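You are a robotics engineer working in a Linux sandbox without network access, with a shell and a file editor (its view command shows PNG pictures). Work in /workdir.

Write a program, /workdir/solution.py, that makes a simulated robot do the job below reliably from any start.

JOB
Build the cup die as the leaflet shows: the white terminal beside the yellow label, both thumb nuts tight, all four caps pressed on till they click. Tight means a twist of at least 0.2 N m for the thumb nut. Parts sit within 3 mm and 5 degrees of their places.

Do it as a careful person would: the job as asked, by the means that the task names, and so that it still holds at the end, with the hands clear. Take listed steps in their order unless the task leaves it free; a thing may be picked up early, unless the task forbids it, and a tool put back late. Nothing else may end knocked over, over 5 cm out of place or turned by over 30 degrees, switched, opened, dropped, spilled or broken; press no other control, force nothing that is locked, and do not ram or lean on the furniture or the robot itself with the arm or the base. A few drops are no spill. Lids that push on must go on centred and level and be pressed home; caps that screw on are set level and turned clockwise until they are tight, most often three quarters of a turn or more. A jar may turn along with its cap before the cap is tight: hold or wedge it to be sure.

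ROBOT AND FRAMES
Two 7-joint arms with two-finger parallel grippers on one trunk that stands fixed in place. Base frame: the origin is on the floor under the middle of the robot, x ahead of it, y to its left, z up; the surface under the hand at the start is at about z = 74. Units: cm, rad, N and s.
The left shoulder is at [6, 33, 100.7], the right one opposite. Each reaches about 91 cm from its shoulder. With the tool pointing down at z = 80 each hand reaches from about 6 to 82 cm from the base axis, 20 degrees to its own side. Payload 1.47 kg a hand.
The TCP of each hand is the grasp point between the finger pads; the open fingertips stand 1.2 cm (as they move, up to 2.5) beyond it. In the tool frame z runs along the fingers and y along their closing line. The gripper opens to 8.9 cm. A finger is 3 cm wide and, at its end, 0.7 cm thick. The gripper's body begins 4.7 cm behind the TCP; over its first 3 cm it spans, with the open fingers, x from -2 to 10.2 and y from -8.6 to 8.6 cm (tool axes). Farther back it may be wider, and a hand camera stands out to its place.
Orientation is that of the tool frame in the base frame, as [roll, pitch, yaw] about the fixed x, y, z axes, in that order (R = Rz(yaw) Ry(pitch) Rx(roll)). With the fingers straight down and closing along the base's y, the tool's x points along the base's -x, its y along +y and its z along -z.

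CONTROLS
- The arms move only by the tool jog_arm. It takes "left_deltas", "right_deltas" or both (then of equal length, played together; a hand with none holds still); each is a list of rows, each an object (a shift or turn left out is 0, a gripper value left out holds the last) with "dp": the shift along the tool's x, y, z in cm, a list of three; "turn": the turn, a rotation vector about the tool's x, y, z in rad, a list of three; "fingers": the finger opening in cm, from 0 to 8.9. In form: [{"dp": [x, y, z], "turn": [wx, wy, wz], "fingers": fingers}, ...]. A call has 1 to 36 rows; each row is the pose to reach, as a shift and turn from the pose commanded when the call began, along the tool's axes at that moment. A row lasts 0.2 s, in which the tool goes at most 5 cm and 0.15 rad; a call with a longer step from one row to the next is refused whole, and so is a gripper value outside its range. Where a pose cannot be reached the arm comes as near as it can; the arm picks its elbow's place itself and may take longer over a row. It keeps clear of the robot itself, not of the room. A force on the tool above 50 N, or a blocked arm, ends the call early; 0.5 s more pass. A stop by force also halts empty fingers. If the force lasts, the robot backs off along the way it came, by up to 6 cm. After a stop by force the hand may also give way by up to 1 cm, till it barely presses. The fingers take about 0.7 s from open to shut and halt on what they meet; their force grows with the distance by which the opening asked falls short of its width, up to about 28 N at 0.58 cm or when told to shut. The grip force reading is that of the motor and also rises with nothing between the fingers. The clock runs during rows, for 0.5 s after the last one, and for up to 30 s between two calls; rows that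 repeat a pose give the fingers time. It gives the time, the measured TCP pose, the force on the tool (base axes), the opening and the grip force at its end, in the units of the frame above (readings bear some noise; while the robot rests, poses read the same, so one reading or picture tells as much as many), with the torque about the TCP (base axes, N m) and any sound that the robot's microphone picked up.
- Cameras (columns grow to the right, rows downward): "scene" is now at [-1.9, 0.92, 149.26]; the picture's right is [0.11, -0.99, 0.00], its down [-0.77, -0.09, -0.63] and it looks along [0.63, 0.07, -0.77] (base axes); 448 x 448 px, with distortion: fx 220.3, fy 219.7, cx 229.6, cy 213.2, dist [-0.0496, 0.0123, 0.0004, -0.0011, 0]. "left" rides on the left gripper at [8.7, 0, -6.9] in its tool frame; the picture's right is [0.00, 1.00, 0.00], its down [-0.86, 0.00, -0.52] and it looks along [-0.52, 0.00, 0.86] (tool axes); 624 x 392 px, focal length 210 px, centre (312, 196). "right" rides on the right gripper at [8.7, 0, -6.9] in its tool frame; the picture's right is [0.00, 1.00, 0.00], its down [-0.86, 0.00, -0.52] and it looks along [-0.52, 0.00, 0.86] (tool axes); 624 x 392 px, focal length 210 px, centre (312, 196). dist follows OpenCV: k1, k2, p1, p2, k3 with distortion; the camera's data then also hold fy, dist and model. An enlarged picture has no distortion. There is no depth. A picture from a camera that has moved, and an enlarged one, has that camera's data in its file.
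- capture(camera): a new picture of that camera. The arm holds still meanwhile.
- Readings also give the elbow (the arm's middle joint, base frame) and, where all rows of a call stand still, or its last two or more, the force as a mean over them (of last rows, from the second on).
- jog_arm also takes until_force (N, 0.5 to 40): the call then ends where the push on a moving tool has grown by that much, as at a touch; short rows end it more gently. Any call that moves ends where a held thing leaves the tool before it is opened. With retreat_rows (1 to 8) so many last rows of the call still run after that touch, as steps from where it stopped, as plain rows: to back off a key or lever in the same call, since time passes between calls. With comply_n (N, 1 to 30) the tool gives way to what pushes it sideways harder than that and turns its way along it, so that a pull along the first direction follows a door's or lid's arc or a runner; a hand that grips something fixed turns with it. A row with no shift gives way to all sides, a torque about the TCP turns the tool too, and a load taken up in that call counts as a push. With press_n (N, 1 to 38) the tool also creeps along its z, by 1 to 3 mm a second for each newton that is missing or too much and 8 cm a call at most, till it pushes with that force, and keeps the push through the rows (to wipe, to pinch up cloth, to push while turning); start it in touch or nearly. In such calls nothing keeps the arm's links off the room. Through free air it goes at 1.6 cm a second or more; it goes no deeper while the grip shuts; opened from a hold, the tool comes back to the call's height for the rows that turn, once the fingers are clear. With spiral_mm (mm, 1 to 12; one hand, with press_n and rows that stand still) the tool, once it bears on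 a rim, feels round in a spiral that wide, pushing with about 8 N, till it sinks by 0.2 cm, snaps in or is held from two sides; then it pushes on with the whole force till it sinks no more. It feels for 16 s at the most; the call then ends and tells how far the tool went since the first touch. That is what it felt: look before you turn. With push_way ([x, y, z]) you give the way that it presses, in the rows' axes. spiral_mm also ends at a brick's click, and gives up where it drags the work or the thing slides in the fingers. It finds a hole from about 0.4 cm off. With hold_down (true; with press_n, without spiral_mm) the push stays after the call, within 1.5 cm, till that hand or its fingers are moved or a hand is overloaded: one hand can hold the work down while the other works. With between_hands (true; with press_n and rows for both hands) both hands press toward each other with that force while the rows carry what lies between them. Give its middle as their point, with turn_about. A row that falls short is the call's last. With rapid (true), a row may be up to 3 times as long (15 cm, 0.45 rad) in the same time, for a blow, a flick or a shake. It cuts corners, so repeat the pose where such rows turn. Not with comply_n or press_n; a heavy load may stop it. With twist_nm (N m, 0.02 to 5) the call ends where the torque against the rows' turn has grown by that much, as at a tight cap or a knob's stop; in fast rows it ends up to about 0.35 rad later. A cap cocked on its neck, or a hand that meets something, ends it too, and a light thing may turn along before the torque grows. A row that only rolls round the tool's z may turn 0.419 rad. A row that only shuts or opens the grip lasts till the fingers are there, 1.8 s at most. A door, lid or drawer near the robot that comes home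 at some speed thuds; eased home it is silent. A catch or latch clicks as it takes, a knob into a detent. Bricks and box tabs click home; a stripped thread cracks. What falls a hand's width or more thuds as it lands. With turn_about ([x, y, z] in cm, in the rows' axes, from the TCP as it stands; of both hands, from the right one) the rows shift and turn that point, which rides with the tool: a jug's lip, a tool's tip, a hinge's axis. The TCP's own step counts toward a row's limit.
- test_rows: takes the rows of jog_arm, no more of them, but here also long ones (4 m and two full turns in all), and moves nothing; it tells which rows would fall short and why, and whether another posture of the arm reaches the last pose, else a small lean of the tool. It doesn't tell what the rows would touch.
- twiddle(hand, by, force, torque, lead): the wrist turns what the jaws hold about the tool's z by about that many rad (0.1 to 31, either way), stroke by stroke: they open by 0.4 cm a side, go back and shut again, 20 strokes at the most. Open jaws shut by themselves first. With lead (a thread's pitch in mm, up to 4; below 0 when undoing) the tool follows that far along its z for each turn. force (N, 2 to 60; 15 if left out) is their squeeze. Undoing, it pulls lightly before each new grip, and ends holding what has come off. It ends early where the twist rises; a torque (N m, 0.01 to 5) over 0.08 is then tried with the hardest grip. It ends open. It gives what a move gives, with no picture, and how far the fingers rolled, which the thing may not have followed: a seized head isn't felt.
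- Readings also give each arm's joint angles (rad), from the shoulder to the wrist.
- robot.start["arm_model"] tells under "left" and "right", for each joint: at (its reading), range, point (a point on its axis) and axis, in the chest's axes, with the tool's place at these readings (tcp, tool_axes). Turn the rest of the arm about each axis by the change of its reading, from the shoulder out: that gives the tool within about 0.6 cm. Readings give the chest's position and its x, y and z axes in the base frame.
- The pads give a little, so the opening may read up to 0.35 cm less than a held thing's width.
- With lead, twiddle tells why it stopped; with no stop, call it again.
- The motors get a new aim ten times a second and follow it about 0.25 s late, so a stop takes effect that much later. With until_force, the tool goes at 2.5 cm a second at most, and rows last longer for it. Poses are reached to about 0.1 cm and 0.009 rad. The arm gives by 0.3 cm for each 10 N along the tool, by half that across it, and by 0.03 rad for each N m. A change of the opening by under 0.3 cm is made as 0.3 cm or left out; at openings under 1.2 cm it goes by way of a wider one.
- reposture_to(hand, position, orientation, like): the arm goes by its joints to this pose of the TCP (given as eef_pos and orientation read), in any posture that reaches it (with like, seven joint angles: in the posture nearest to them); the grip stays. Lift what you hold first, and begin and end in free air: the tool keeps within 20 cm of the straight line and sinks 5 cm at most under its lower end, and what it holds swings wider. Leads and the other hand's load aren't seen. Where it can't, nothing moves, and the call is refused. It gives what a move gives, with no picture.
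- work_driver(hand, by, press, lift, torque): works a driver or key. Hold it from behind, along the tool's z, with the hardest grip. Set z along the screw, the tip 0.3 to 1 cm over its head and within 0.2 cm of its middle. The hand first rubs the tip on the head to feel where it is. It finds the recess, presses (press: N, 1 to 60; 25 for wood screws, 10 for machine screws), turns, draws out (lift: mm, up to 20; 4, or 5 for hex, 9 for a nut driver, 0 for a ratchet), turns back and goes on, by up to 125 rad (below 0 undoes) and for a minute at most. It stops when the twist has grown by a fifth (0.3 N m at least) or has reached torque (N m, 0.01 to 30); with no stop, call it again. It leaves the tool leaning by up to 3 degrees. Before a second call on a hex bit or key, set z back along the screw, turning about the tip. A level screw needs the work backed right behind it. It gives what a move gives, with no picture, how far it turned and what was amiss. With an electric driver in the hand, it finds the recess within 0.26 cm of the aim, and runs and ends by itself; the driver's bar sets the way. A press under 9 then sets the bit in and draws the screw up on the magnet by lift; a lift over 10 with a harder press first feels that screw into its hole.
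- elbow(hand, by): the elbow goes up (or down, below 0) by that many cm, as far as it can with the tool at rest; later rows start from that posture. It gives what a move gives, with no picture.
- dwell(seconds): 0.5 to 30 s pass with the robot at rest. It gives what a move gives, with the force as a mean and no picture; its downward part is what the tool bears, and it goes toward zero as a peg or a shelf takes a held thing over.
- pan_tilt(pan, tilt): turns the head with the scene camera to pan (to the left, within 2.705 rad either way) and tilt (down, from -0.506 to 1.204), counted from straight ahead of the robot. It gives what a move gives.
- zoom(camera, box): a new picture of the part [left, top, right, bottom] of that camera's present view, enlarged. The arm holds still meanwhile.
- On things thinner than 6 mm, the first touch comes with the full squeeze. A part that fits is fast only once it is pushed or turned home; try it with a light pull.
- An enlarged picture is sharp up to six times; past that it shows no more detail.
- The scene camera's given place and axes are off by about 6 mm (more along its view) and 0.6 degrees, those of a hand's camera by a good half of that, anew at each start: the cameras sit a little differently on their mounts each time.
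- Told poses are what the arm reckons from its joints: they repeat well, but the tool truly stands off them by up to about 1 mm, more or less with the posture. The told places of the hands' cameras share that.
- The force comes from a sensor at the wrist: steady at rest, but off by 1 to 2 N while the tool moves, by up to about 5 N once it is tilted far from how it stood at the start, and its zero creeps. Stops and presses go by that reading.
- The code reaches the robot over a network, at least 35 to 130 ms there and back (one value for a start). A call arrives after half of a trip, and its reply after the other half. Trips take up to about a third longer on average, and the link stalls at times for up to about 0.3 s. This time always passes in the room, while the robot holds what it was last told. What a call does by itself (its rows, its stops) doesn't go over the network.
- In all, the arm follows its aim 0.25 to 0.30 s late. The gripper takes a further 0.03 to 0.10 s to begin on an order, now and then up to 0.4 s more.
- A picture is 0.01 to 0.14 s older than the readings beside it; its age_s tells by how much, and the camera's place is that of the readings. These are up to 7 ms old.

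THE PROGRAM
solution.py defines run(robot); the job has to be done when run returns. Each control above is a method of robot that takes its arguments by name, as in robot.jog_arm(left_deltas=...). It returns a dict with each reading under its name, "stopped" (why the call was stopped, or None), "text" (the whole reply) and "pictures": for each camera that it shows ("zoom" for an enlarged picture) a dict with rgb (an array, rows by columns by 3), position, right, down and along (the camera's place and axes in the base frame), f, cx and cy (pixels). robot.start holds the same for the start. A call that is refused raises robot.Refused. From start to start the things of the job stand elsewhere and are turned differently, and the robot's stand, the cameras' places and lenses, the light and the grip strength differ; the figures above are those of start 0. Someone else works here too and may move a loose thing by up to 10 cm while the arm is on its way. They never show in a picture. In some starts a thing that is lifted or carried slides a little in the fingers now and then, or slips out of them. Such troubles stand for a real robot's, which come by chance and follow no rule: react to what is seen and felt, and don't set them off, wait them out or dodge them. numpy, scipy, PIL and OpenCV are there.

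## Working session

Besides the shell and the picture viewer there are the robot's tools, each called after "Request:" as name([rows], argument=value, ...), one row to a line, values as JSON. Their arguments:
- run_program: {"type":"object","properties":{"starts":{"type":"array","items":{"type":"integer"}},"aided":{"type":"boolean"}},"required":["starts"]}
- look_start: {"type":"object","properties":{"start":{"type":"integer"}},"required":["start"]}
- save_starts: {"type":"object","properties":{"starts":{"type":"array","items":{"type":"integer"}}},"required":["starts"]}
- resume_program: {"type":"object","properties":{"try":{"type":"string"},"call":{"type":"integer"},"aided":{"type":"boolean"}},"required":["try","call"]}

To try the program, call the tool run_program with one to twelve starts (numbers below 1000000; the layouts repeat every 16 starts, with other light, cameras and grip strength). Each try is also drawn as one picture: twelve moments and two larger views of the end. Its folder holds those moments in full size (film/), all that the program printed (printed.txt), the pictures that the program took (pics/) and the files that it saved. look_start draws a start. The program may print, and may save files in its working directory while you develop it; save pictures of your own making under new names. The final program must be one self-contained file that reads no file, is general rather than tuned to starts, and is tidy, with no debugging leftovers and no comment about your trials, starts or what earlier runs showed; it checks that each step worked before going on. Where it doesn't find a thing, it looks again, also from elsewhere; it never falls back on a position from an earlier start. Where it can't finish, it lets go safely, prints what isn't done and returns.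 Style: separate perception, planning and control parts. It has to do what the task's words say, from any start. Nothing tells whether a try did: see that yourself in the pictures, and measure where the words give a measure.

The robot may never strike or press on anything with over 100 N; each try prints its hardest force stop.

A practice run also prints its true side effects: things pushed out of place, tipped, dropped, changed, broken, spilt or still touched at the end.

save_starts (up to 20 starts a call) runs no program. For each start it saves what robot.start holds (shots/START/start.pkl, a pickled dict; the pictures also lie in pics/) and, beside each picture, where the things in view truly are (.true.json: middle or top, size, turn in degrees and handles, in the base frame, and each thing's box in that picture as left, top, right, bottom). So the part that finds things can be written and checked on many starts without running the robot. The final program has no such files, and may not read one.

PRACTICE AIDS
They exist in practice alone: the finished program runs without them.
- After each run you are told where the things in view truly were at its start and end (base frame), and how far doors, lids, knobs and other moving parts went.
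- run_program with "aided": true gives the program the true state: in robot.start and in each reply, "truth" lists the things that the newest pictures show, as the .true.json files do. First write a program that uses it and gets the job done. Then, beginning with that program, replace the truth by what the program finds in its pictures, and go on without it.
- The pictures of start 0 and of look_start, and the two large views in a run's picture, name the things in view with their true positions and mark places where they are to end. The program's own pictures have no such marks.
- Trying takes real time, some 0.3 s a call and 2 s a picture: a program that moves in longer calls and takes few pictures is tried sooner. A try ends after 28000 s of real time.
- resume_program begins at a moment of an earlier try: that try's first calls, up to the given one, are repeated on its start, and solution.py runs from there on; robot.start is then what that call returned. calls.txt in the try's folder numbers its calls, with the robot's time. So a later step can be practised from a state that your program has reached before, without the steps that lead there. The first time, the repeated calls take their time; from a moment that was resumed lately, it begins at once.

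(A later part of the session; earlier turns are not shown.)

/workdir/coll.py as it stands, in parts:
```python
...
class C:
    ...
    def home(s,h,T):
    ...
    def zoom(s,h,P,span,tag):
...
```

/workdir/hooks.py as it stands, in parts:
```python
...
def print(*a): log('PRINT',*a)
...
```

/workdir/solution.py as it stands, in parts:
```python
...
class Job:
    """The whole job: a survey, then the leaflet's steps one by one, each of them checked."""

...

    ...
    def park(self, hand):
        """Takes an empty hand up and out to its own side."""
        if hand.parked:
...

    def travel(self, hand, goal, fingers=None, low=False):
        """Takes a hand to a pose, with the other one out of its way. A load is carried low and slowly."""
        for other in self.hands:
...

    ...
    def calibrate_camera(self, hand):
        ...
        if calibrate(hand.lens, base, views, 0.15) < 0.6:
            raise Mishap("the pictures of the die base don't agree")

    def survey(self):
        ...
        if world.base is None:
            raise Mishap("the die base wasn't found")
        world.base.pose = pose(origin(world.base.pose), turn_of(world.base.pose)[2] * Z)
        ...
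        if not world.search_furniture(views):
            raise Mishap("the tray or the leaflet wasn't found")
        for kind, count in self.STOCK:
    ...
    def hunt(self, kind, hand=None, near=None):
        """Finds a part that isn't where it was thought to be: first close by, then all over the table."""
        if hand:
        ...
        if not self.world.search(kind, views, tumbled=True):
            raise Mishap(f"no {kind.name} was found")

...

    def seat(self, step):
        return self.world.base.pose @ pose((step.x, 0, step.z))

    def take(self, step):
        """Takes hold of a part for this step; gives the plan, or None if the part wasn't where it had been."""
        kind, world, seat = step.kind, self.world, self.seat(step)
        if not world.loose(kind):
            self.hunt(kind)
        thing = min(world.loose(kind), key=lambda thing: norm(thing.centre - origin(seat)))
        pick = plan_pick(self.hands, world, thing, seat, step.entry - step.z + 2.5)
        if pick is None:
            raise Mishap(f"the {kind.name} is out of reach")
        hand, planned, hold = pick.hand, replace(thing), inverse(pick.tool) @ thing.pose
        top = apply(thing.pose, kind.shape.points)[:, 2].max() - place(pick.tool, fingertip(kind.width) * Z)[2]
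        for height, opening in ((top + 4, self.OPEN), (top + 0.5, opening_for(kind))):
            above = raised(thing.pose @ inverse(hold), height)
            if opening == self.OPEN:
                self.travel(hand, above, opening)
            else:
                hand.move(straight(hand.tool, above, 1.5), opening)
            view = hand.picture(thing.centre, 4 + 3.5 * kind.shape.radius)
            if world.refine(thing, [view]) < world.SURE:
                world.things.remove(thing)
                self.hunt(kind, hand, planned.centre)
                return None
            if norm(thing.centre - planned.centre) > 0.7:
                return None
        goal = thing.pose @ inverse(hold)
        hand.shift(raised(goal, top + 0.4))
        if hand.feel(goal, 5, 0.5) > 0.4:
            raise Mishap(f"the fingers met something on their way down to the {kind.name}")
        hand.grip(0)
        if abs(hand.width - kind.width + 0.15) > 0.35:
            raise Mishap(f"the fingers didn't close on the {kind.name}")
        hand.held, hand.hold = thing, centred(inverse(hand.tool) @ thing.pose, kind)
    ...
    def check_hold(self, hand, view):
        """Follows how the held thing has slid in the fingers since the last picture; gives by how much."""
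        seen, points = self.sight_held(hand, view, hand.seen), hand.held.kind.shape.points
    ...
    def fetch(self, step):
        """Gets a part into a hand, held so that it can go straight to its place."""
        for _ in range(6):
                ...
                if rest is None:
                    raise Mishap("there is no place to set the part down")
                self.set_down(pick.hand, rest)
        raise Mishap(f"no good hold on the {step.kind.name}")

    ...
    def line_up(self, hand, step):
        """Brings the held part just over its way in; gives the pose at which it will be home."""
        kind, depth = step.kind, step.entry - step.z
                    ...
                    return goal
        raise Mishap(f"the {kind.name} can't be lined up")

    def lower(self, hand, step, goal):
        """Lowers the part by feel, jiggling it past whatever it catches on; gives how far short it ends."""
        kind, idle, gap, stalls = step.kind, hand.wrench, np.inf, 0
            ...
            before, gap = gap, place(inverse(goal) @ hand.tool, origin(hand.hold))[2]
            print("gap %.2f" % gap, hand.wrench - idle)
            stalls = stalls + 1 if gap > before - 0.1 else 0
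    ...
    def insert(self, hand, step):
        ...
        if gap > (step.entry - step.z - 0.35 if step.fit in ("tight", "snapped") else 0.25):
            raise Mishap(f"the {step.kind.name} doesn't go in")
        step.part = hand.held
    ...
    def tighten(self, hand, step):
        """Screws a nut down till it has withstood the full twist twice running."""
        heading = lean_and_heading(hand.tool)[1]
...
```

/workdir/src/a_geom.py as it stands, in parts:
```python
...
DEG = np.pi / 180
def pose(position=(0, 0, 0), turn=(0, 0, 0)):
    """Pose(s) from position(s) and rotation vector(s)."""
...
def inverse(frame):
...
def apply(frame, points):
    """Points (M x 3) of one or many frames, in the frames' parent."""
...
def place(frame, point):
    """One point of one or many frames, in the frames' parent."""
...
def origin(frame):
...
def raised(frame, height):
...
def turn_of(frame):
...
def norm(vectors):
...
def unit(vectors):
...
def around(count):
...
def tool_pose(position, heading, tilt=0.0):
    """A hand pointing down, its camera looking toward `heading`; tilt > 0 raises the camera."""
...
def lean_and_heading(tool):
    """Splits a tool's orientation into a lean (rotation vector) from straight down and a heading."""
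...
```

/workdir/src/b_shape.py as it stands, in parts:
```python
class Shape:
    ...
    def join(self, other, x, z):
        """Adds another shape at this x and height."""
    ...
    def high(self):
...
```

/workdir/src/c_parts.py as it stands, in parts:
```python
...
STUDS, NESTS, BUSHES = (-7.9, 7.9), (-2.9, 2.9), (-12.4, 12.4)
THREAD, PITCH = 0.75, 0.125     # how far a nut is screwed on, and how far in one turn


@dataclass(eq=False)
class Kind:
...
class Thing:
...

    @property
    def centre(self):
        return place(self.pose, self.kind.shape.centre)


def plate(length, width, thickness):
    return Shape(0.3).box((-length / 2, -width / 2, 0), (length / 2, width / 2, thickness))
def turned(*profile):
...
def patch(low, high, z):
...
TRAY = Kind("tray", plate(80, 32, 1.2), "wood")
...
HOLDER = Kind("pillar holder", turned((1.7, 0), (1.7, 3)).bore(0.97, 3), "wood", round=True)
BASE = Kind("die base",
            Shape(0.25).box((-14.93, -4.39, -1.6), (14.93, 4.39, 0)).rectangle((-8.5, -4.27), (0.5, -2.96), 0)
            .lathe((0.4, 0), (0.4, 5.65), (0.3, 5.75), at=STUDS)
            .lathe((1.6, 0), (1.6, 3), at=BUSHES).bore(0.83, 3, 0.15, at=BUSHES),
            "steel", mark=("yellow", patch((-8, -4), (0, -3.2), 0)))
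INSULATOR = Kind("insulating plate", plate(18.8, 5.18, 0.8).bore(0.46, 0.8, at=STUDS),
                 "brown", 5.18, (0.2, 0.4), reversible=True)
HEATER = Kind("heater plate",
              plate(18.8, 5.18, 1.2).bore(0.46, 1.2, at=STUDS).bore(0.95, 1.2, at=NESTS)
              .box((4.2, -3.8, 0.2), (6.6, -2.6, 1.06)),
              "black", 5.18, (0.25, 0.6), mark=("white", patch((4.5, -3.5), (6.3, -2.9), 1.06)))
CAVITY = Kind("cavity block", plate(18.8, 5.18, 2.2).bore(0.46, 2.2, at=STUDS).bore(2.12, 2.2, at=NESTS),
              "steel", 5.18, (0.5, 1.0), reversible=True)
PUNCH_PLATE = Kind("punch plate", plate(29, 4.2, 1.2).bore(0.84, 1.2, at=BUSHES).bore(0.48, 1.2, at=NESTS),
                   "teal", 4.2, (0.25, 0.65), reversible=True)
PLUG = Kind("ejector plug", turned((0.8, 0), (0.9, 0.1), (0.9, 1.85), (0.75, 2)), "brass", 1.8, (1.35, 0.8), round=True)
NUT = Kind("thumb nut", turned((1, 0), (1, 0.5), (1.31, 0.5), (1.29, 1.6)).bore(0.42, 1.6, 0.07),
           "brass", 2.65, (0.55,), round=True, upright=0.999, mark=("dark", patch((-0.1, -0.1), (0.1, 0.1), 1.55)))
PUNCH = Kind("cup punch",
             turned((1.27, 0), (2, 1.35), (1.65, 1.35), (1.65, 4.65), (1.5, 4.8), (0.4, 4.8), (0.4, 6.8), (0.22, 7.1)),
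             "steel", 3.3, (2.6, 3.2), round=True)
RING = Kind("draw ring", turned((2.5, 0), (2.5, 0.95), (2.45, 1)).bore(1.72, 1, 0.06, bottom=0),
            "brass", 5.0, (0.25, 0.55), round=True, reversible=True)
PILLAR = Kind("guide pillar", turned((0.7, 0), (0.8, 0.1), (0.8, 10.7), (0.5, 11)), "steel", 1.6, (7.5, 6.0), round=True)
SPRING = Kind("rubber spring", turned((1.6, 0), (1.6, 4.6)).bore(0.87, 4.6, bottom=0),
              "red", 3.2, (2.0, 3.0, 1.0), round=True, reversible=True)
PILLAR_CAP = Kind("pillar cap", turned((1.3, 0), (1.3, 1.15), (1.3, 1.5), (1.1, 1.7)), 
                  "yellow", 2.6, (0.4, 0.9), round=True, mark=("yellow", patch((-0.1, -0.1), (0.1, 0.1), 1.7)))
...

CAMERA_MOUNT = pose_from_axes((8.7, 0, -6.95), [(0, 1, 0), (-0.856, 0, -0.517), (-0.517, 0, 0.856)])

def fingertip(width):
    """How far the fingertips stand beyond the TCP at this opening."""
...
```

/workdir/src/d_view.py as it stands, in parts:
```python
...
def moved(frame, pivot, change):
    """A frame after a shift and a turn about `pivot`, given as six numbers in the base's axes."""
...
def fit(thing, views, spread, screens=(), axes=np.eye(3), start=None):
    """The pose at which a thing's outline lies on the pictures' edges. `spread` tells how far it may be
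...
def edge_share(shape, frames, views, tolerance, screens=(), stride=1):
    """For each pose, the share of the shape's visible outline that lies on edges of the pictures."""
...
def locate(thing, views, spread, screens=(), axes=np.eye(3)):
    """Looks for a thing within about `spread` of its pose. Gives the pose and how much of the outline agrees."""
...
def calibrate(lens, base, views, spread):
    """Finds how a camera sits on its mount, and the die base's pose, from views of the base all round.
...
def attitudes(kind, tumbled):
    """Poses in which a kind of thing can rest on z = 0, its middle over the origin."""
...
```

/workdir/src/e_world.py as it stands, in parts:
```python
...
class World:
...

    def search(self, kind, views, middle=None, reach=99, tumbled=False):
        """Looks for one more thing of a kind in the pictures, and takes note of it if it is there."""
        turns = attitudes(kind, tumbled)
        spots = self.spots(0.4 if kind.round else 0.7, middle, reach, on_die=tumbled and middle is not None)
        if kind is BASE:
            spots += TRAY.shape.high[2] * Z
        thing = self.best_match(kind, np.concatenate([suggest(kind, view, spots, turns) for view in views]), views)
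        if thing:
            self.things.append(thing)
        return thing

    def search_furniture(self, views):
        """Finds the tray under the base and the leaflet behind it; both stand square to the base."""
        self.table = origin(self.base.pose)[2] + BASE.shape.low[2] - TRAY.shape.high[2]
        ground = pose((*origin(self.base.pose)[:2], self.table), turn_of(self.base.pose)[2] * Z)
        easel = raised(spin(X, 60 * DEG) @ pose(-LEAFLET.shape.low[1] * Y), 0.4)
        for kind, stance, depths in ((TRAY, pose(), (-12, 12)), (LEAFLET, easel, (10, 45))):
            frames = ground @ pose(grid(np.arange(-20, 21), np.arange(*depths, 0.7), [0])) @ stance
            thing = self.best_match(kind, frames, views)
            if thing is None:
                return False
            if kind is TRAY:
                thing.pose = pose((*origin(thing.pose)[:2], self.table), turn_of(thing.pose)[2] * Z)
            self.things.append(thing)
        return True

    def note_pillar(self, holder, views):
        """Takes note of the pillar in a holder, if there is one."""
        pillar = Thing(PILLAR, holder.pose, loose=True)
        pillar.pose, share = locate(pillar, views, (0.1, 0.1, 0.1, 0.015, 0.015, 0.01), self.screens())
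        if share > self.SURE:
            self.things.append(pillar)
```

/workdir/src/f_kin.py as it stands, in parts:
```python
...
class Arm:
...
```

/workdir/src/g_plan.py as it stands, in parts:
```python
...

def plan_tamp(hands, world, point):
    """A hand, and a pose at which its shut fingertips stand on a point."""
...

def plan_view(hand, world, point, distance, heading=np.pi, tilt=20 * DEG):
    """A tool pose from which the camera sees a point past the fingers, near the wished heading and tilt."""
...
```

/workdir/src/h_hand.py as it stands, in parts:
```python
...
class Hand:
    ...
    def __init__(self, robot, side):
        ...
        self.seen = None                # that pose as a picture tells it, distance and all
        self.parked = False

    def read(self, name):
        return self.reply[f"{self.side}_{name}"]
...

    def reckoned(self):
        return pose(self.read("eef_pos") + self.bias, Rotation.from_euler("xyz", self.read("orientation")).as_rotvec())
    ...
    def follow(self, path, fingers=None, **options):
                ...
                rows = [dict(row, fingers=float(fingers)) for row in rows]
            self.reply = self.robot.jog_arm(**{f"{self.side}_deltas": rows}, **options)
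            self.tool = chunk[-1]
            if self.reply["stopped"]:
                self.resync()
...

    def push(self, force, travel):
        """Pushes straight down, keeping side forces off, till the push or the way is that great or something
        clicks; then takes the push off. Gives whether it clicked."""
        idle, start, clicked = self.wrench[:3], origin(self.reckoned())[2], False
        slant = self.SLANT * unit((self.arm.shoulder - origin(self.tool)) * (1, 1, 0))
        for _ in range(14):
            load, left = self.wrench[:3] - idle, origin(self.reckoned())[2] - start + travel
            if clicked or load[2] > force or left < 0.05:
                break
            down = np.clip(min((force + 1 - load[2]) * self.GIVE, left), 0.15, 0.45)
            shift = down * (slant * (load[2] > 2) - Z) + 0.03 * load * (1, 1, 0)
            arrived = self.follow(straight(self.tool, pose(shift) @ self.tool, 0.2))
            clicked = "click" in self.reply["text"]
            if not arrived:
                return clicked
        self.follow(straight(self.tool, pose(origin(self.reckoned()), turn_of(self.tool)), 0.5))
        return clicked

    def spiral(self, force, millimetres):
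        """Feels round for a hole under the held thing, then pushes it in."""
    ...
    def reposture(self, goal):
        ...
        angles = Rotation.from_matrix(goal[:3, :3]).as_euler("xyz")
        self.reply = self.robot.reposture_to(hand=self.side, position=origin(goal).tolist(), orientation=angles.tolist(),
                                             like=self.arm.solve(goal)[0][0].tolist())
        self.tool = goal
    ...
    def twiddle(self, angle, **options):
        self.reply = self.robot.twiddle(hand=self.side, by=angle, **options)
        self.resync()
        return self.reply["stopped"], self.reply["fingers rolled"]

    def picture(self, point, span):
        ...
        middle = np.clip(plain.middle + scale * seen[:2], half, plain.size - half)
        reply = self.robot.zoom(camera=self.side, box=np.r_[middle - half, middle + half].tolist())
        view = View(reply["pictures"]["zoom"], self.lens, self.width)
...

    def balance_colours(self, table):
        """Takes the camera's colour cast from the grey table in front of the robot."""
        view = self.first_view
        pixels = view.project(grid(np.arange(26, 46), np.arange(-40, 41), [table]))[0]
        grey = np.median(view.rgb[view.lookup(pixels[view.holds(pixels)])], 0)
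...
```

```bash
cd /workdir; cp -r src src_old1; python - <<'E'
p='src/c_parts.py'; s=open(p).read()
a=s.index('PILLAR_CAP = '); b=s.index('CAMERA_MOUNT = ')
s=s[:a]+'''PILLAR_CAP = Kind("pillar cap", turned((1.25, 0), (1.25, 1.2), (1.25, 1.42), (1.05, 1.62)),
                  "yellow", 2.5, (0.4, 0.9), round=True, mark=("yellow", patch((-0.1, -0.1), (0.1, 0.1), 1.62)))
PUNCH_CAP = Kind("punch cap", turned((0.9, 0), (0.9, 1), (0.9, 1.42), (0.7, 1.62)),
                 "black", 1.8, (0.4, 0.9), round=True)


@dataclass(eq=False)
class Step:
    """One part of the leaflet: its place on the base, and what guides it in from which height."""
    kind: Kind
    x: float
    z: float
    guide: Kind
    entry: float
    fit: str = "sliding"    # or "tight", "screwed" or "snapped"
    part: Thing = None      # once it is on the die
    clicked: bool = False
    done: bool = False

    @property
    def name(self):
        return self.kind.name if not self.x else f"{'left' if self.x < 0 else 'right'} {self.kind.name}"

    @property
    def depth(self):
        return self.entry - self.z

    @property
    def rest(self):
        """How far from home the part comes to rest before it is screwed or pressed."""
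        return {"screwed": THREAD, "snapped": 0.15}.get(self.fit, 0.0)

    @property
    def slack(self):
        """How far from home it may be when the fingers let go of it."""
        return self.depth - 0.35 if self.fit == "tight" else self.rest + HOME


def leaflet():
    table = [(INSULATOR, [0], 0.0, BASE, 5.75),
             (HEATER, [0], 0.8, BASE, 5.75),
             (PLUG, NESTS, 0.8, HEATER, 2.0, "tight"),
             (CAVITY, [0], 2.0, BASE, 5.75),
             (NUT, STUDS, 4.2, BASE, 5.75, "screwed"),
             (PUNCH, NESTS, 2.82, CAVITY, 4.2),
             (RING, NESTS, 4.2, PUNCH, 7.62),
             (PILLAR, BUSHES, 0.0, BASE, 3.0),
             (SPRING, BUSHES, 3.0, PILLAR, 11.0),
             (PUNCH_PLATE, [0], 7.6, BASE, 11.0),
             (PILLAR_CAP, BUSHES, 9.8, PILLAR, 11.0, "snapped"),
             (PUNCH_CAP, NESTS, 8.9, PUNCH, 9.92, "snapped")]
    return [Step(kind, x, *rest) for kind, places, *rest in table for x in places]


'''+s[b:]
s=s.replace('''THREAD, PITCH = 0.75, 0.125     # how far a nut is screwed on, and how far in one turn
''','''THREAD, PITCH = 0.75, 0.125     # how far a nut is screwed on, and how far in one turn
HOME = 0.28                     # how far above its place a part may seem to be
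''')
s=s.replace('''PLUG = Kind("ejector plug", turned((0.8, 0), (0.9, 0.1), (0.9, 1.85), (0.75, 2)), "brass", 1.8, (1.35, 0.8), round=True)''',
'''PLUG = Kind("ejector plug", turned((0.8, 0), (0.9, 0.1), (0.9, 1.85), (0.75, 2)),
            "brass", 1.8, (1.35, 0.8), round=True)''')
s=s.replace('''PILLAR = Kind("guide pillar", turned((0.7, 0), (0.8, 0.1), (0.8, 10.7), (0.5, 11)), "steel", 1.6, (7.5, 6.0), round=True)''',
'''PILLAR = Kind("guide pillar", turned((0.7, 0), (0.8, 0.1), (0.8, 10.7), (0.5, 11)),
              "steel", 1.6, (7.5, 6.0), round=True)''')
open(p,'w').write(s)

p='src/e_world.py'; s=open(p).read()
a=s.index('    def search(self'); b=s.index('    def search_furniture')
s=s[:a]+'''    def search(self, kind, views, middle=None, reach=99, tumbled=False):
        """Looks for one more thing of a kind in the pictures, and takes note of it if it is there."""
        thing = self.search_holders(views, middle, reach) if kind is PILLAR else None
        if thing is None and (tumbled or kind is not PILLAR):
            turns = attitudes(kind, tumbled)
            spots = self.spots(0.4 if kind.round else 0.7, middle, reach, on_die=tumbled and middle is not None)
            if kind is BASE:
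                spots += TRAY.shape.high[2] * Z
            thing = self.best_match(kind, np.concatenate([suggest(kind, view, spots, turns) for view in views]), views)
        if thing:
            self.things.append(thing)
        return thing

    def search_holders(self, views, middle, reach):
        """A pillar that stands in a holder and isn't known yet."""
        if sum(thing.kind is HOLDER for thing in self.things) < len(BUSHES):
            self.search(HOLDER, views, middle, reach)
        for holder in self.things:
            pillar = Thing(PILLAR, holder.pose, loose=True)
            if holder.kind is HOLDER and not self.taken(pillar):
                pillar.pose, share = locate(pillar, views, (0.1, 0.1, 0.1, 0.015, 0.015, 0.01), self.screens())
                if share > self.SURE:
                    return pillar
        return None

    def forget(self, thing):
        """Drops a thing that isn't where it was; a pillar's holder has gone with it."""
        self.things = [other for other in self.others(thing)
                       if other.kind is not HOLDER or norm(origin(other.pose) - origin(thing.pose)) > 1]

'''+s[b:]
a=s.index('    def note_pillar')
s=s[:a]+'''    def seat(self, step):
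        return self.base.pose @ pose((step.x, 0, step.z))

    def sight_seat(self, step, view):
        """The seat of a step's part, in line with the thing that guides it in."""
        seat, lean = self.seat(step), 0.012 if step.guide.round else 0.0005
        guide = min((thing for thing in self.built() if thing.kind is step.guide),
                    key=lambda thing: norm(origin(thing.pose) - origin(seat)))
        frame, share = locate(guide, [view], (0.1, 0.1, 0.003, lean, lean, 0.004), self.screens(guide))
        return frame @ inverse(guide.pose) @ seat if share > self.SURE else seat

    def sight_part(self, step, view):
        """The pose of a step's part on the die, anywhere between its way in and its seat; None if it isn't there."""
        kind, screens, lean = step.kind, self.screens(step.part), 0.01 if step.kind.round else 0.02
        gaps = np.arange(0, step.depth + 0.3, 0.15)
        frames = raised(self.seat(step), gaps)
        merits = edge_share(kind.shape, frames, [view], 0.15, screens) - 0.1 * (gaps > step.slack)
        frame, share = locate(Thing(kind, frames[merits.argmax()]), [view], (0.06, 0.06, 0.2, lean, lean, 0.01), screens)
        return frame if share > 0.55 else None

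    def sight_held(self, thing, view, guess):
        """The pose in the tool's frame at which a held thing seems to be, or None."""
        seen, screens, axes = Thing(thing.kind, view.tool @ guess), self.screens(thing), view.tool[:3, :3]
        frame, share = locate(seen, [view], SLID / 5, screens, axes)
        if share < 0.8:
            frame, share = max((frame, share), locate(seen, [view], SLID, screens, axes), key=lambda found: found[1])
        return inverse(view.tool) @ fit(seen, [view], SLID, screens, axes, frame) if share > self.SURE else None
'''
open(p,'w').write(s)

p='src/g_plan.py'; s=open(p).read()
a=s.index('def plan_tamp'); b=s.index('def plan_view')
s=s[:a]+'''def plan_reach(hands, relief, point, width):
    """A hand, and a pose at which it points straight down with its fingertips, that far apart, at a point."""
    tools = tool_pose(point + fingertip(width) * Z, around(24))
    costs = [hand_costs(hand.arm, relief, raised(tools, 0.3), width, width + 1.4 * (width > 0), 3) + 2 * hand.parked
             + 0.1 * norm(turn_of(tools @ inverse(hand.tool))) for hand in hands]
    which, best = np.unravel_index(np.argmin(costs), np.shape(costs))
    return hands[which], tools[best]


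'''+s[b:]
open(p,'w').write(s)

p='src/h_hand.py'; s=open(p).read()
s=s.replace('''        self.parked = False

    def read''','''        self.clicked = False            # whether a click was heard since this was last reset
        self.parked = False

    def call(self, control, **arguments):
        try:
            return getattr(self.robot, control)(**arguments)
        except self.robot.Refused as refusal:
            raise Mishap(f"the robot refused a call ({refusal})") from refusal

    def read''')
s=s.replace('''            self.reply = self.robot.jog_arm(**{f"{self.side}_deltas": rows}, **options)
            self.tool = chunk[-1]
''','''            self.reply = self.call("jog_arm", **{f"{self.side}_deltas": rows}, **options)
            self.clicked |= any(sound in str(self.reply.get("heard")) for sound in ("snap", "click"))
            self.tool = chunk[-1]
''')
a=s.index('    def push(self'); b=s.index('    def spiral')
s=s[:a]+'''    def push(self, force, travel):
        """Pushes straight down, keeping side forces off, till the push or the way is that great or something
        clicks; then takes the push off."""
        idle, start = self.wrench[:3], origin(self.reckoned())[2]
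        slant = self.SLANT * unit((self.arm.shoulder - origin(self.tool)) * (1, 1, 0))
        for _ in range(16):
            load, left = self.wrench[:3] - idle, origin(self.reckoned())[2] - start + travel
            if self.clicked or load[2] > force or left < 0.05:
                break
            down = np.clip(min((force + 1 - load[2]) * self.GIVE, left), 0.15, 0.45)
            shift = down * (slant * (load[2] > 2) - Z) + 0.03 * load * (1, 1, 0)
            if not self.follow(straight(self.tool, pose(shift) @ self.tool, 0.2)):
                break
        self.follow(straight(self.tool, pose(origin(self.reckoned()), turn_of(self.tool)), 0.5))

'''+s[b:]
s=s.replace('''        self.reply = self.robot.reposture_to(hand=self.side, position=origin(goal).tolist(), orientation=angles.tolist(),
                                             like=self.arm.solve(goal)[0][0].tolist())''','''        self.reply = self.call("reposture_to", hand=self.side, position=origin(goal).tolist(),
                               orientation=angles.tolist(), like=self.arm.solve(goal)[0][0].tolist())''')
s=s.replace('''        self.reply = self.robot.twiddle(hand=self.side, by=angle, **options)
        self.resync()
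        return self.reply["stopped"], self.reply["fingers rolled"]''','''        """Turns what is between the fingers; gives whether it withstood the torque asked for."""
        self.reply = self.call("twiddle", hand=self.side, by=angle, **options)
        self.resync()
        return "torque asked" in str(self.reply["stopped"])''')
s=s.replace('''        reply = self.robot.zoom(camera=self.side, box=''','''        reply = self.call("zoom", camera=self.side, box=''')
s=s.replace('''    def reckoned(self):''','''    @property
    def loaded(self):
        """Whether the fingers still stand as far apart as the held thing is wide."""
        return self.held is not None and abs(self.width - self.held.kind.width + 0.1) < 0.35

    def reckoned(self):''')
open(p,'w').write(s)
E
cat > src/i_job.py <<'E'
class Arms:
    """Both arms. One of them works at a time, while the other waits at its own side."""

    OPEN = 8.9

    def __init__(self, robot):
        self.world = World()
        self.hands = [Hand(robot, side) for side in ("left", "right")]

    def nearest_hand(self, point):
        """The hand that is at work if it can reach a point, else the one on that side."""
        spans = [norm((hand.arm.shoulder - point)[:2]) for hand in self.hands]
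        return self.hands[np.argmin([span + 15 * (hand.parked or span > 70) for hand, span in zip(self.hands, spans)])]

    def park(self, hand):
        """Takes an empty hand up and out to its own side."""
        if hand.parked:
            return
        side, height = np.sign(hand.arm.shoulder[1]), self.world.table + 30
        if origin(hand.tool)[2] < height - 6:
            heading = lean_and_heading(hand.tool)[1]
            reach = origin(hand.tool) - hand.arm.shoulder
            spot = hand.arm.shoulder + reach * min(1, 55 / norm(reach[:2]))
            hand.move(plan_route(hand, self.world, tool_pose((*spot[:2], height - 4), heading), 9, 4.5))
        hand.reposture(tool_pose((30, 52 * side, height), -140 * DEG * side))
        hand.parked = True

    def travel(self, hand, goal, fingers=None, low=False):
        """Takes a hand to a pose, with the other one out of its way. A load is carried low and slowly."""
        for other in self.hands:
            if other is not hand:
                self.park(other)
        clearance, stride = (2, 2.5) if hand.held or (low and not hand.parked) else (9, 4.5)
        hand.move(plan_route(hand, self.world, goal, clearance, stride), fingers)

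    def look(self, hand, point, distance, span, heading=np.pi, tilt=20 * DEG):
        tool = plan_view(hand, self.world, point, distance, heading, tilt)
        if tool is None:
            raise Mishap("there is no place to look from")
        self.travel(hand, tool, None if hand.held else self.OPEN)
        return hand.picture(point, span)


class Scout(Arms):
    """Takes the cameras where they are needed, and keeps what is known of the table up to date."""

    TILES = [(39, 14, 15), (58, 14, 20), (76, 14, 38), (76, 40, 38), (58, 40, 20), (39, 40, 15)]    # x, |y|, tilt
    ROUND = [(-125, -5, 31), (-65, 30, 28), (0, 10, 32), (65, 35, 25), (125, -5, 31)]       # turn, tilt, distance
    STOCK = [(PUNCH_PLATE, 1), (HEATER, 1), (INSULATOR, 1), (CAVITY, 1), (SPRING, 2), (RING, 2), (PUNCH, 2),
             (PILLAR, 2), (NUT, 2), (PILLAR_CAP, 2), (PLUG, 2), (PUNCH_CAP, 2)]

    def __init__(self, robot):
        super().__init__(robot)
        self.sweeps = 0

    def sweep(self):
        """Pictures of the whole table, each time from another side."""
        heading, self.sweeps = np.pi + 0.7 * np.sin(2 * self.sweeps), self.sweeps + 1
        return [self.look(hand, np.array([x, y * np.sign(hand.arm.shoulder[1]), self.world.table + 1]),
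                          38, 42, heading, tilt * DEG) for hand in self.hands for x, y, tilt in self.TILES]

    def calibrate_camera(self, hand):
        base = self.world.base
        point, side = base.centre, np.sign(hand.arm.shoulder[1])
        toward = np.arctan2(*(hand.arm.shoulder - point)[1::-1])
        views = [self.look(hand, point, distance, 38, toward + side * turn * DEG, tilt * DEG)
                 for turn, tilt, distance in self.ROUND]
        calibrate(hand.lens, base, views, 0.9)
        if calibrate(hand.lens, base, views, 0.15) < 0.6:
            raise Mishap("the pictures of the die base don't agree")

    def survey(self):
        """Finds the die base, calibrates both cameras on it, and finds the parts."""
        self.world = world = World()
        for hand in self.hands:
            hand.reset_lens(world.table)
        views = self.sweep()
        for view in sorted(views, key=lambda view: norm(origin(view.frame)[:2] - (65, 0))):
            world.base = world.base or world.search(BASE, [view])
        if world.base is None:
            raise Mishap("the die base wasn't found")
        world.base.pose = pose(origin(world.base.pose), turn_of(world.base.pose)[2] * Z)
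        for hand in reversed(self.hands):
            self.calibrate_camera(hand)
        if not world.search_furniture(views):
            raise Mishap("the tray or the leaflet wasn't found")
        for kind, count in self.STOCK:
            for _ in range(count):
                world.search(kind, views, tumbled=kind is SPRING)

    def hunt(self, kind, near=None):
        """Finds a part that isn't where it was thought to be: first close by, then all over the table."""
        if near is not None:
            hand, near = self.nearest_hand(near), np.r_[near[:2], self.world.table + 2]
            for heading, tumbled in ((np.pi, False), (np.pi / 2, True), (-np.pi / 2, True)):
                views = [self.look(hand, near, 36, 36 + 2.4 * kind.shape.high[0], heading, 30 * DEG)]
                if self.world.search(kind, views, near, 13, tumbled):
                    return
        if not self.world.search(kind, self.sweep(), tumbled=True):
            raise Mishap(f"no {kind.name} was found")

    def hunt_die(self, hand):
        """Finds the die anew after it has been moved."""
        for heading in (np.pi, np.pi / 2, -np.pi / 2):
            if self.world.sight_die([self.look(hand, self.world.base.centre, 40, 55, heading, 30 * DEG)], 12):
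                return
        raise Mishap("the die wasn't found again")

    def sight_held(self, hand, view, guess):
        seen = self.world.sight_held(hand.held, view, guess) if hand.loaded else None
        if seen is None:
            raise Mishap(f"the {hand.held.kind.name} isn't in the fingers as it was")
        return seen

    def check_hold(self, hand, view):
        """Follows how the held thing has slid in the fingers since the last picture; gives by how much."""
        seen = self.sight_held(hand, view, hand.seen)
        before, after = (apply(frame, hand.held.kind.shape.points) for frame in (hand.seen, seen))
        slide = norm(np.cross(after - before, unit(before - origin(CAMERA_MOUNT)))).max()
        if slide > 0.08:
            hand.hold, hand.seen = seen @ inverse(hand.seen) @ hand.hold, seen
            hand.held.pose = hand.tool @ hand.hold
        return slide

    def sight_part(self, step):
        """Looks for a step's part on the die, from where the hand is or else from the side; gives its pose or None."""
        world, shape = self.world, step.kind.shape
        middle, span = place(world.seat(step), shape.centre), 8 + 5 * shape.radius
        hand = self.nearest_hand(middle)
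        for turn in (0, 1, -1):
            if not turn and norm((origin(hand.tool) - middle)[:2]) < 3 + shape.radius:
                top = origin(world.seat(step))[2] + max(step.depth, shape.high[2])
                rise = top + 2 - place(hand.tool, fingertip(hand.width) * Z)[2]
                hand.shift(raised(hand.tool, max(rise, 0)))
                view = hand.picture(middle, span)
            else:
                view = self.look(hand, middle, 20 + shape.radius, span, np.pi + turn, 10 * DEG)
            if world.sight_die([view], without=step.part):
                frame = world.sight_part(step, view)
                if frame is not None:
                    return frame
            elif turn:
                self.hunt_die(hand)
        return None

    def inspect(self, step, slack):
        """Checks that a step's part is on the die, within `slack` of home; else takes note of where it is."""
        world, part = self.world, step.part
        frame = self.sight_part(step)
        gap = np.inf if frame is None else origin(frame)[2] - origin(world.seat(step))[2]
        if gap < slack:
            part.pose = raised(world.seat(step), gap * (gap > HOME))
            return frame
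        step.part, part.loose = None, True
        if frame is None:
            world.forget(part)
            self.hunt(step.kind, part.centre)
        else:
            part.pose = frame
        raise Mishap("it isn't home")


class Job(Scout):
    """The whole job: a survey, then the leaflet's steps one by one, each of them checked."""

    ATTEMPTS = 8

    def __init__(self, robot):
        super().__init__(robot)
        self.steps = leaflet()

    # ---- taking parts ----

    def approach(self, hand, thing, hold):
        """Brings the open fingers just over a thing, looking at it on the way; gives whether it is still there."""
        kind, planned = thing.kind, replace(thing)
        tips = place(thing.pose @ inverse(hold), fingertip(kind.width) * Z)
        top = apply(thing.pose, kind.shape.points)[:, 2].max() - tips[2]
        for height, opening in ((top + 4, self.OPEN), (top + 0.5, opening_for(kind))):
            above = raised(thing.pose @ inverse(hold), height)
            if opening == self.OPEN:
                self.travel(hand, above, opening)
            else:
                hand.move(straight(hand.tool, above, 1.5), opening)
            view = hand.picture(thing.centre, 4 + 3.5 * kind.shape.radius)
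            if self.world.refine(thing, [view]) < self.world.SURE:
                thing.pose = planned.pose
                self.world.forget(thing)
                self.hunt(kind, thing.centre)
                return False
            if norm(thing.centre - planned.centre) > 0.7:
                return False
        hand.shift(raised(thing.pose @ inverse(hold), top + 0.4))
        return True

    def take(self, step):
        """Takes hold of a part for this step; gives the plan, or None if the part wasn't where it had been."""
        kind, world, seat = step.kind, self.world, self.world.seat(step)
        if not world.loose(kind):
            self.hunt(kind)
        thing = min(world.loose(kind), key=lambda thing: norm(thing.centre - origin(seat)))
        pick = plan_pick(self.hands, world, thing, seat, step.depth + 2.5)
        if pick is None:
            raise Mishap(f"the {kind.name} is out of reach")
        hand, hold = pick.hand, inverse(pick.tool) @ thing.pose
        if not self.approach(hand, thing, hold):
            return None
        if hand.feel(thing.pose @ inverse(hold), 5, 0.5) > 0.4:
            raise Mishap(f"the fingers met something on their way down to the {kind.name}")
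        hand.grip(0)
        hand.held, hand.hold = thing, centred(inverse(hand.tool) @ thing.pose, kind)
        if not hand.loaded:
            hand.held = None
            hand.grip(min(max(hand.width, kind.width) + 1.4, self.OPEN))
            raise Mishap(f"the fingers didn't close on the {kind.name}")
        view = hand.picture_held()
        hand.hold = inverse(hand.tool) @ fit(thing, [view], UNMOVED, world.screens(thing), hand.tool[:3, :3])
        hand.seen = self.sight_held(hand, view, hand.hold)
        return pick

    def let_go(self, hand):
        thing = hand.held
        thing.pose, hand.held = hand.tool @ hand.hold, None
        hand.grip(thing.kind.width + 0.8)

    def set_down(self, hand, step):
        """Sets the held part down on a free place, from which it can be taken anew."""
        thing, goal = hand.held, plan_rest(self.hands, hand, self.world, self.world.seat(step))
        if goal is None:
            raise Mishap("there is no place to set the part down")
        self.travel(hand, raised(goal @ inverse(hand.hold), 2))
        hand.feel(raised(hand.tool, -3.5), 4)
        if not hand.loaded:
            raise Mishap(f"the {thing.kind.name} has slipped")
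        self.let_go(hand)
        thing.pose = self.world.settled(thing)

    def fetch(self, step):
        """Gets a part into a hand, held so that it can go straight to its place."""
        for _ in range(5):
            pick = self.take(step)
            if pick and pick.direct:
                return pick.hand
            if pick:
                self.set_down(pick.hand, step)
        raise Mishap(f"no good hold on the {step.kind.name}")

    # ---- putting parts in ----

    def line_up(self, hand, step):
        """Brings the held part just over its way in; gives the pose at which it will be home."""
        kind, world = step.kind, self.world
        for _ in range(3):
            goal = plan_put(hand, world, world.seat(step) @ symmetries(kind), step.depth + 2.5)
            if goal is None:
                break
            turn = inverse(world.seat(step)) @ goal
            inward = goal[:3, 1] * np.sign(goal[:3, 1] @ (hand.arm.shoulder - origin(goal)))
            aside = 0.85 * step.entry * inward * (not kind.round)       # a plate would hide the die
            self.travel(hand, pose(aside + (step.depth + 2.2) * Z) @ goal @ inverse(hand.hold))
            middle = place(hand.tool @ hand.hold, kind.shape.centre)
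            view = hand.picture((middle + origin(goal) + step.depth * Z) / 2, 9 + 5 * kind.shape.radius)
            if self.check_hold(hand, view) > 0.6:
                continue
            if not world.sight_die([view]):
                self.hunt_die(hand)
                continue
            goal = world.sight_seat(step, view) @ turn
            for _ in range(3):
                hand.shift(goal @ pose((step.depth + 0.4) * Z) @ inverse(hand.hold))
                if self.check_hold(hand, hand.picture_held()) < 0.15:
                    return goal
        raise Mishap(f"the {kind.name} can't be lined up")

    def lower(self, hand, step, goal):
        """Lowers the part by feel, jiggling it past whatever it catches on; gives how far short it ends."""
        kind, idle, gap, stalls = step.kind, hand.wrench, np.inf, 0
        for _ in range(10):
            hand.feel(goal @ pose((step.rest - 0.35) * Z) @ inverse(hand.hold), 3, 0.2 if kind.round else 0.12)
            if not hand.loaded:
                raise Mishap(f"the {kind.name} has slipped")
            before, gap = gap, place(inverse(goal) @ hand.tool, origin(hand.hold))[2]
            print("gap %.2f" % gap, hand.wrench - idle)
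            stalls = stalls + 1 if gap > before - 0.1 else 0
            engaged = kind.round and gap < step.depth - 0.35
            if gap < step.rest + 0.18 or stalls > 2:
                break
            if engaged and step.fit == "tight":
                hand.push(12, gap)
                break
            goal = moved(goal, origin(hand.tool), np.clip((hand.wrench - idle) * (0.05, 0.05, 0, 0, 0, 0.03), -0.1, 0.1))
            if stalls and engaged:
                hand.push(4 + 6 * stalls, gap - step.rest)
            elif stalls < 2:
                hand.follow(jiggle(goal @ pose(gap * Z), 0.12 * (stalls + 1), kind) @ inverse(hand.hold))
            else:
                hand.spiral(10, 4)
        return gap

    def insert(self, hand, step):
        goal = self.line_up(hand, step)
        hand.clicked = False
        if self.lower(hand, step, goal) > step.slack:
            raise Mishap(f"the {step.kind.name} doesn't go in")
        step.part, step.clicked = hand.held, hand.clicked
        self.let_go(hand)
        step.part.loose = False

    def tighten(self, step, frame):
        """Screws a nut down till it has withstood the full twist twice running."""
        kind = step.kind
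        hand, tool = plan_reach(self.hands, self.world.relief(step.part), place(frame, kind.levels[0] * Z), kind.width)
        self.travel(hand, raised(tool, 2), low=True)
        hand.move(straight(hand.tool, raised(tool, 1.5), 1), kind.width + 1.2)
        if hand.feel(tool, 5) > 0.4:
            raise Mishap("the fingers met something on their way down to the nut")
        firm = []
        for _ in range(10):
            firm.append(hand.twiddle(6.3, torque=0.3) if any(firm) else hand.twiddle(15.7, lead=10 * PITCH, torque=0.3))
            if firm[-2:] == [True, True]:
                return
        raise Mishap("it doesn't get tight")

    def press(self, step, frame):
        """Presses a part home with the shut fingertips: a cap till it clicks, a plug till it is down."""
        top = np.r_[origin(frame)[:2], origin(self.world.seat(step))[2] + step.kind.shape.high[2]]
        hand, tool = plan_reach(self.hands, self.world.relief(step.part), top, 0)
        self.travel(hand, raised(tool, step.depth + 0.5), low=True)
        hand.grip(0)
        hand.clicked = False
        for force in (28, 46):
            hand.push(force, hand.feel(raised(tool, -0.5), 3, 0.2))
            gap = origin(hand.reckoned())[2] - origin(tool)[2]
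            print("pressed", gap, hand.clicked)
            if hand.clicked or (step.fit == "tight" and gap < 0.15):
                step.clicked = hand.clicked
                return
        if step.fit == "snapped":
            raise Mishap("it didn't click")

    # ---- the job as a whole ----

    def recover(self, step):
        """Takes stock after a mishap: the hands come up, and a part that was held is set down or looked for."""
        for hand in self.hands:
            if not hand.parked:
                hand.resync()
                hand.feel(raised(hand.tool, 1), 15, 0.5)
            if hand.loaded:
                self.set_down(hand, step)
            elif hand.held:
                part, hand.held = hand.held, None
                part.pose = hand.tool @ hand.hold
                if norm(origin(inverse(self.world.seat(step)) @ part.pose)[:2]) < 1:
                    step.part, part.loose = part, False
                else:
                    self.world.things.remove(part)
                    self.hunt(step.kind, part.centre)

    def do(self, step):
        if step.part is None:
            self.insert(self.fetch(step), step)
        frame = self.inspect(step, step.slack)
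        if step.fit != "sliding" and not step.clicked:
            (self.tighten if step.fit == "screwed" else self.press)(step, frame)
            self.inspect(step, HOME)
        step.done = True

    def persist(self, name, action, remedy=None):
        """Tries an action again and again; gives whether it worked in the end."""
        for attempt in range(self.ATTEMPTS):
            try:
                if attempt and remedy:
                    remedy()
                action()
                return True
            except Mishap as mishap:
                print(f"{name}: {mishap}")
        return False

    def clear(self):
        """Puts down whatever is still held, and takes both hands away."""
        for hand in self.hands:
            if hand.loaded:
                hand.feel(raised(hand.tool, self.world.table - origin(hand.tool)[2]), 4, 0.5)
                self.let_go(hand)
            hand.held = None
            self.park(hand)

    def build(self):
        if self.persist("survey", self.survey):
            for step in self.steps:
                if not self.persist(step.name, lambda: self.do(step), lambda: self.recover(step)):
                    self.persist("letting go", lambda: self.recover(step))
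                    break
        self.persist("clearing", self.clear)
        missing = [step.name for step in self.steps if not step.done]
        print("Not done: " + ", ".join(missing) if missing else "The cup die is built.")


def run(robot):
    Job(robot).build()
E
python - <<'E'
p='/workdir/src/h_hand.py'; s=open(p).read()
s=s.replace('''    def balance_colours(self, table):
        """Takes the camera's colour cast from the grey table in front of the robot."""
        view = self.first_view
''','''    def reset_lens(self, table):
        """Forgets the camera's calibration, and takes its colour cast from the grey table in front of the robot."""
        view, self.lens.error = self.first_view, pose()
''')
open(p,'w').write(s)
E
```

```text
(no output)
```

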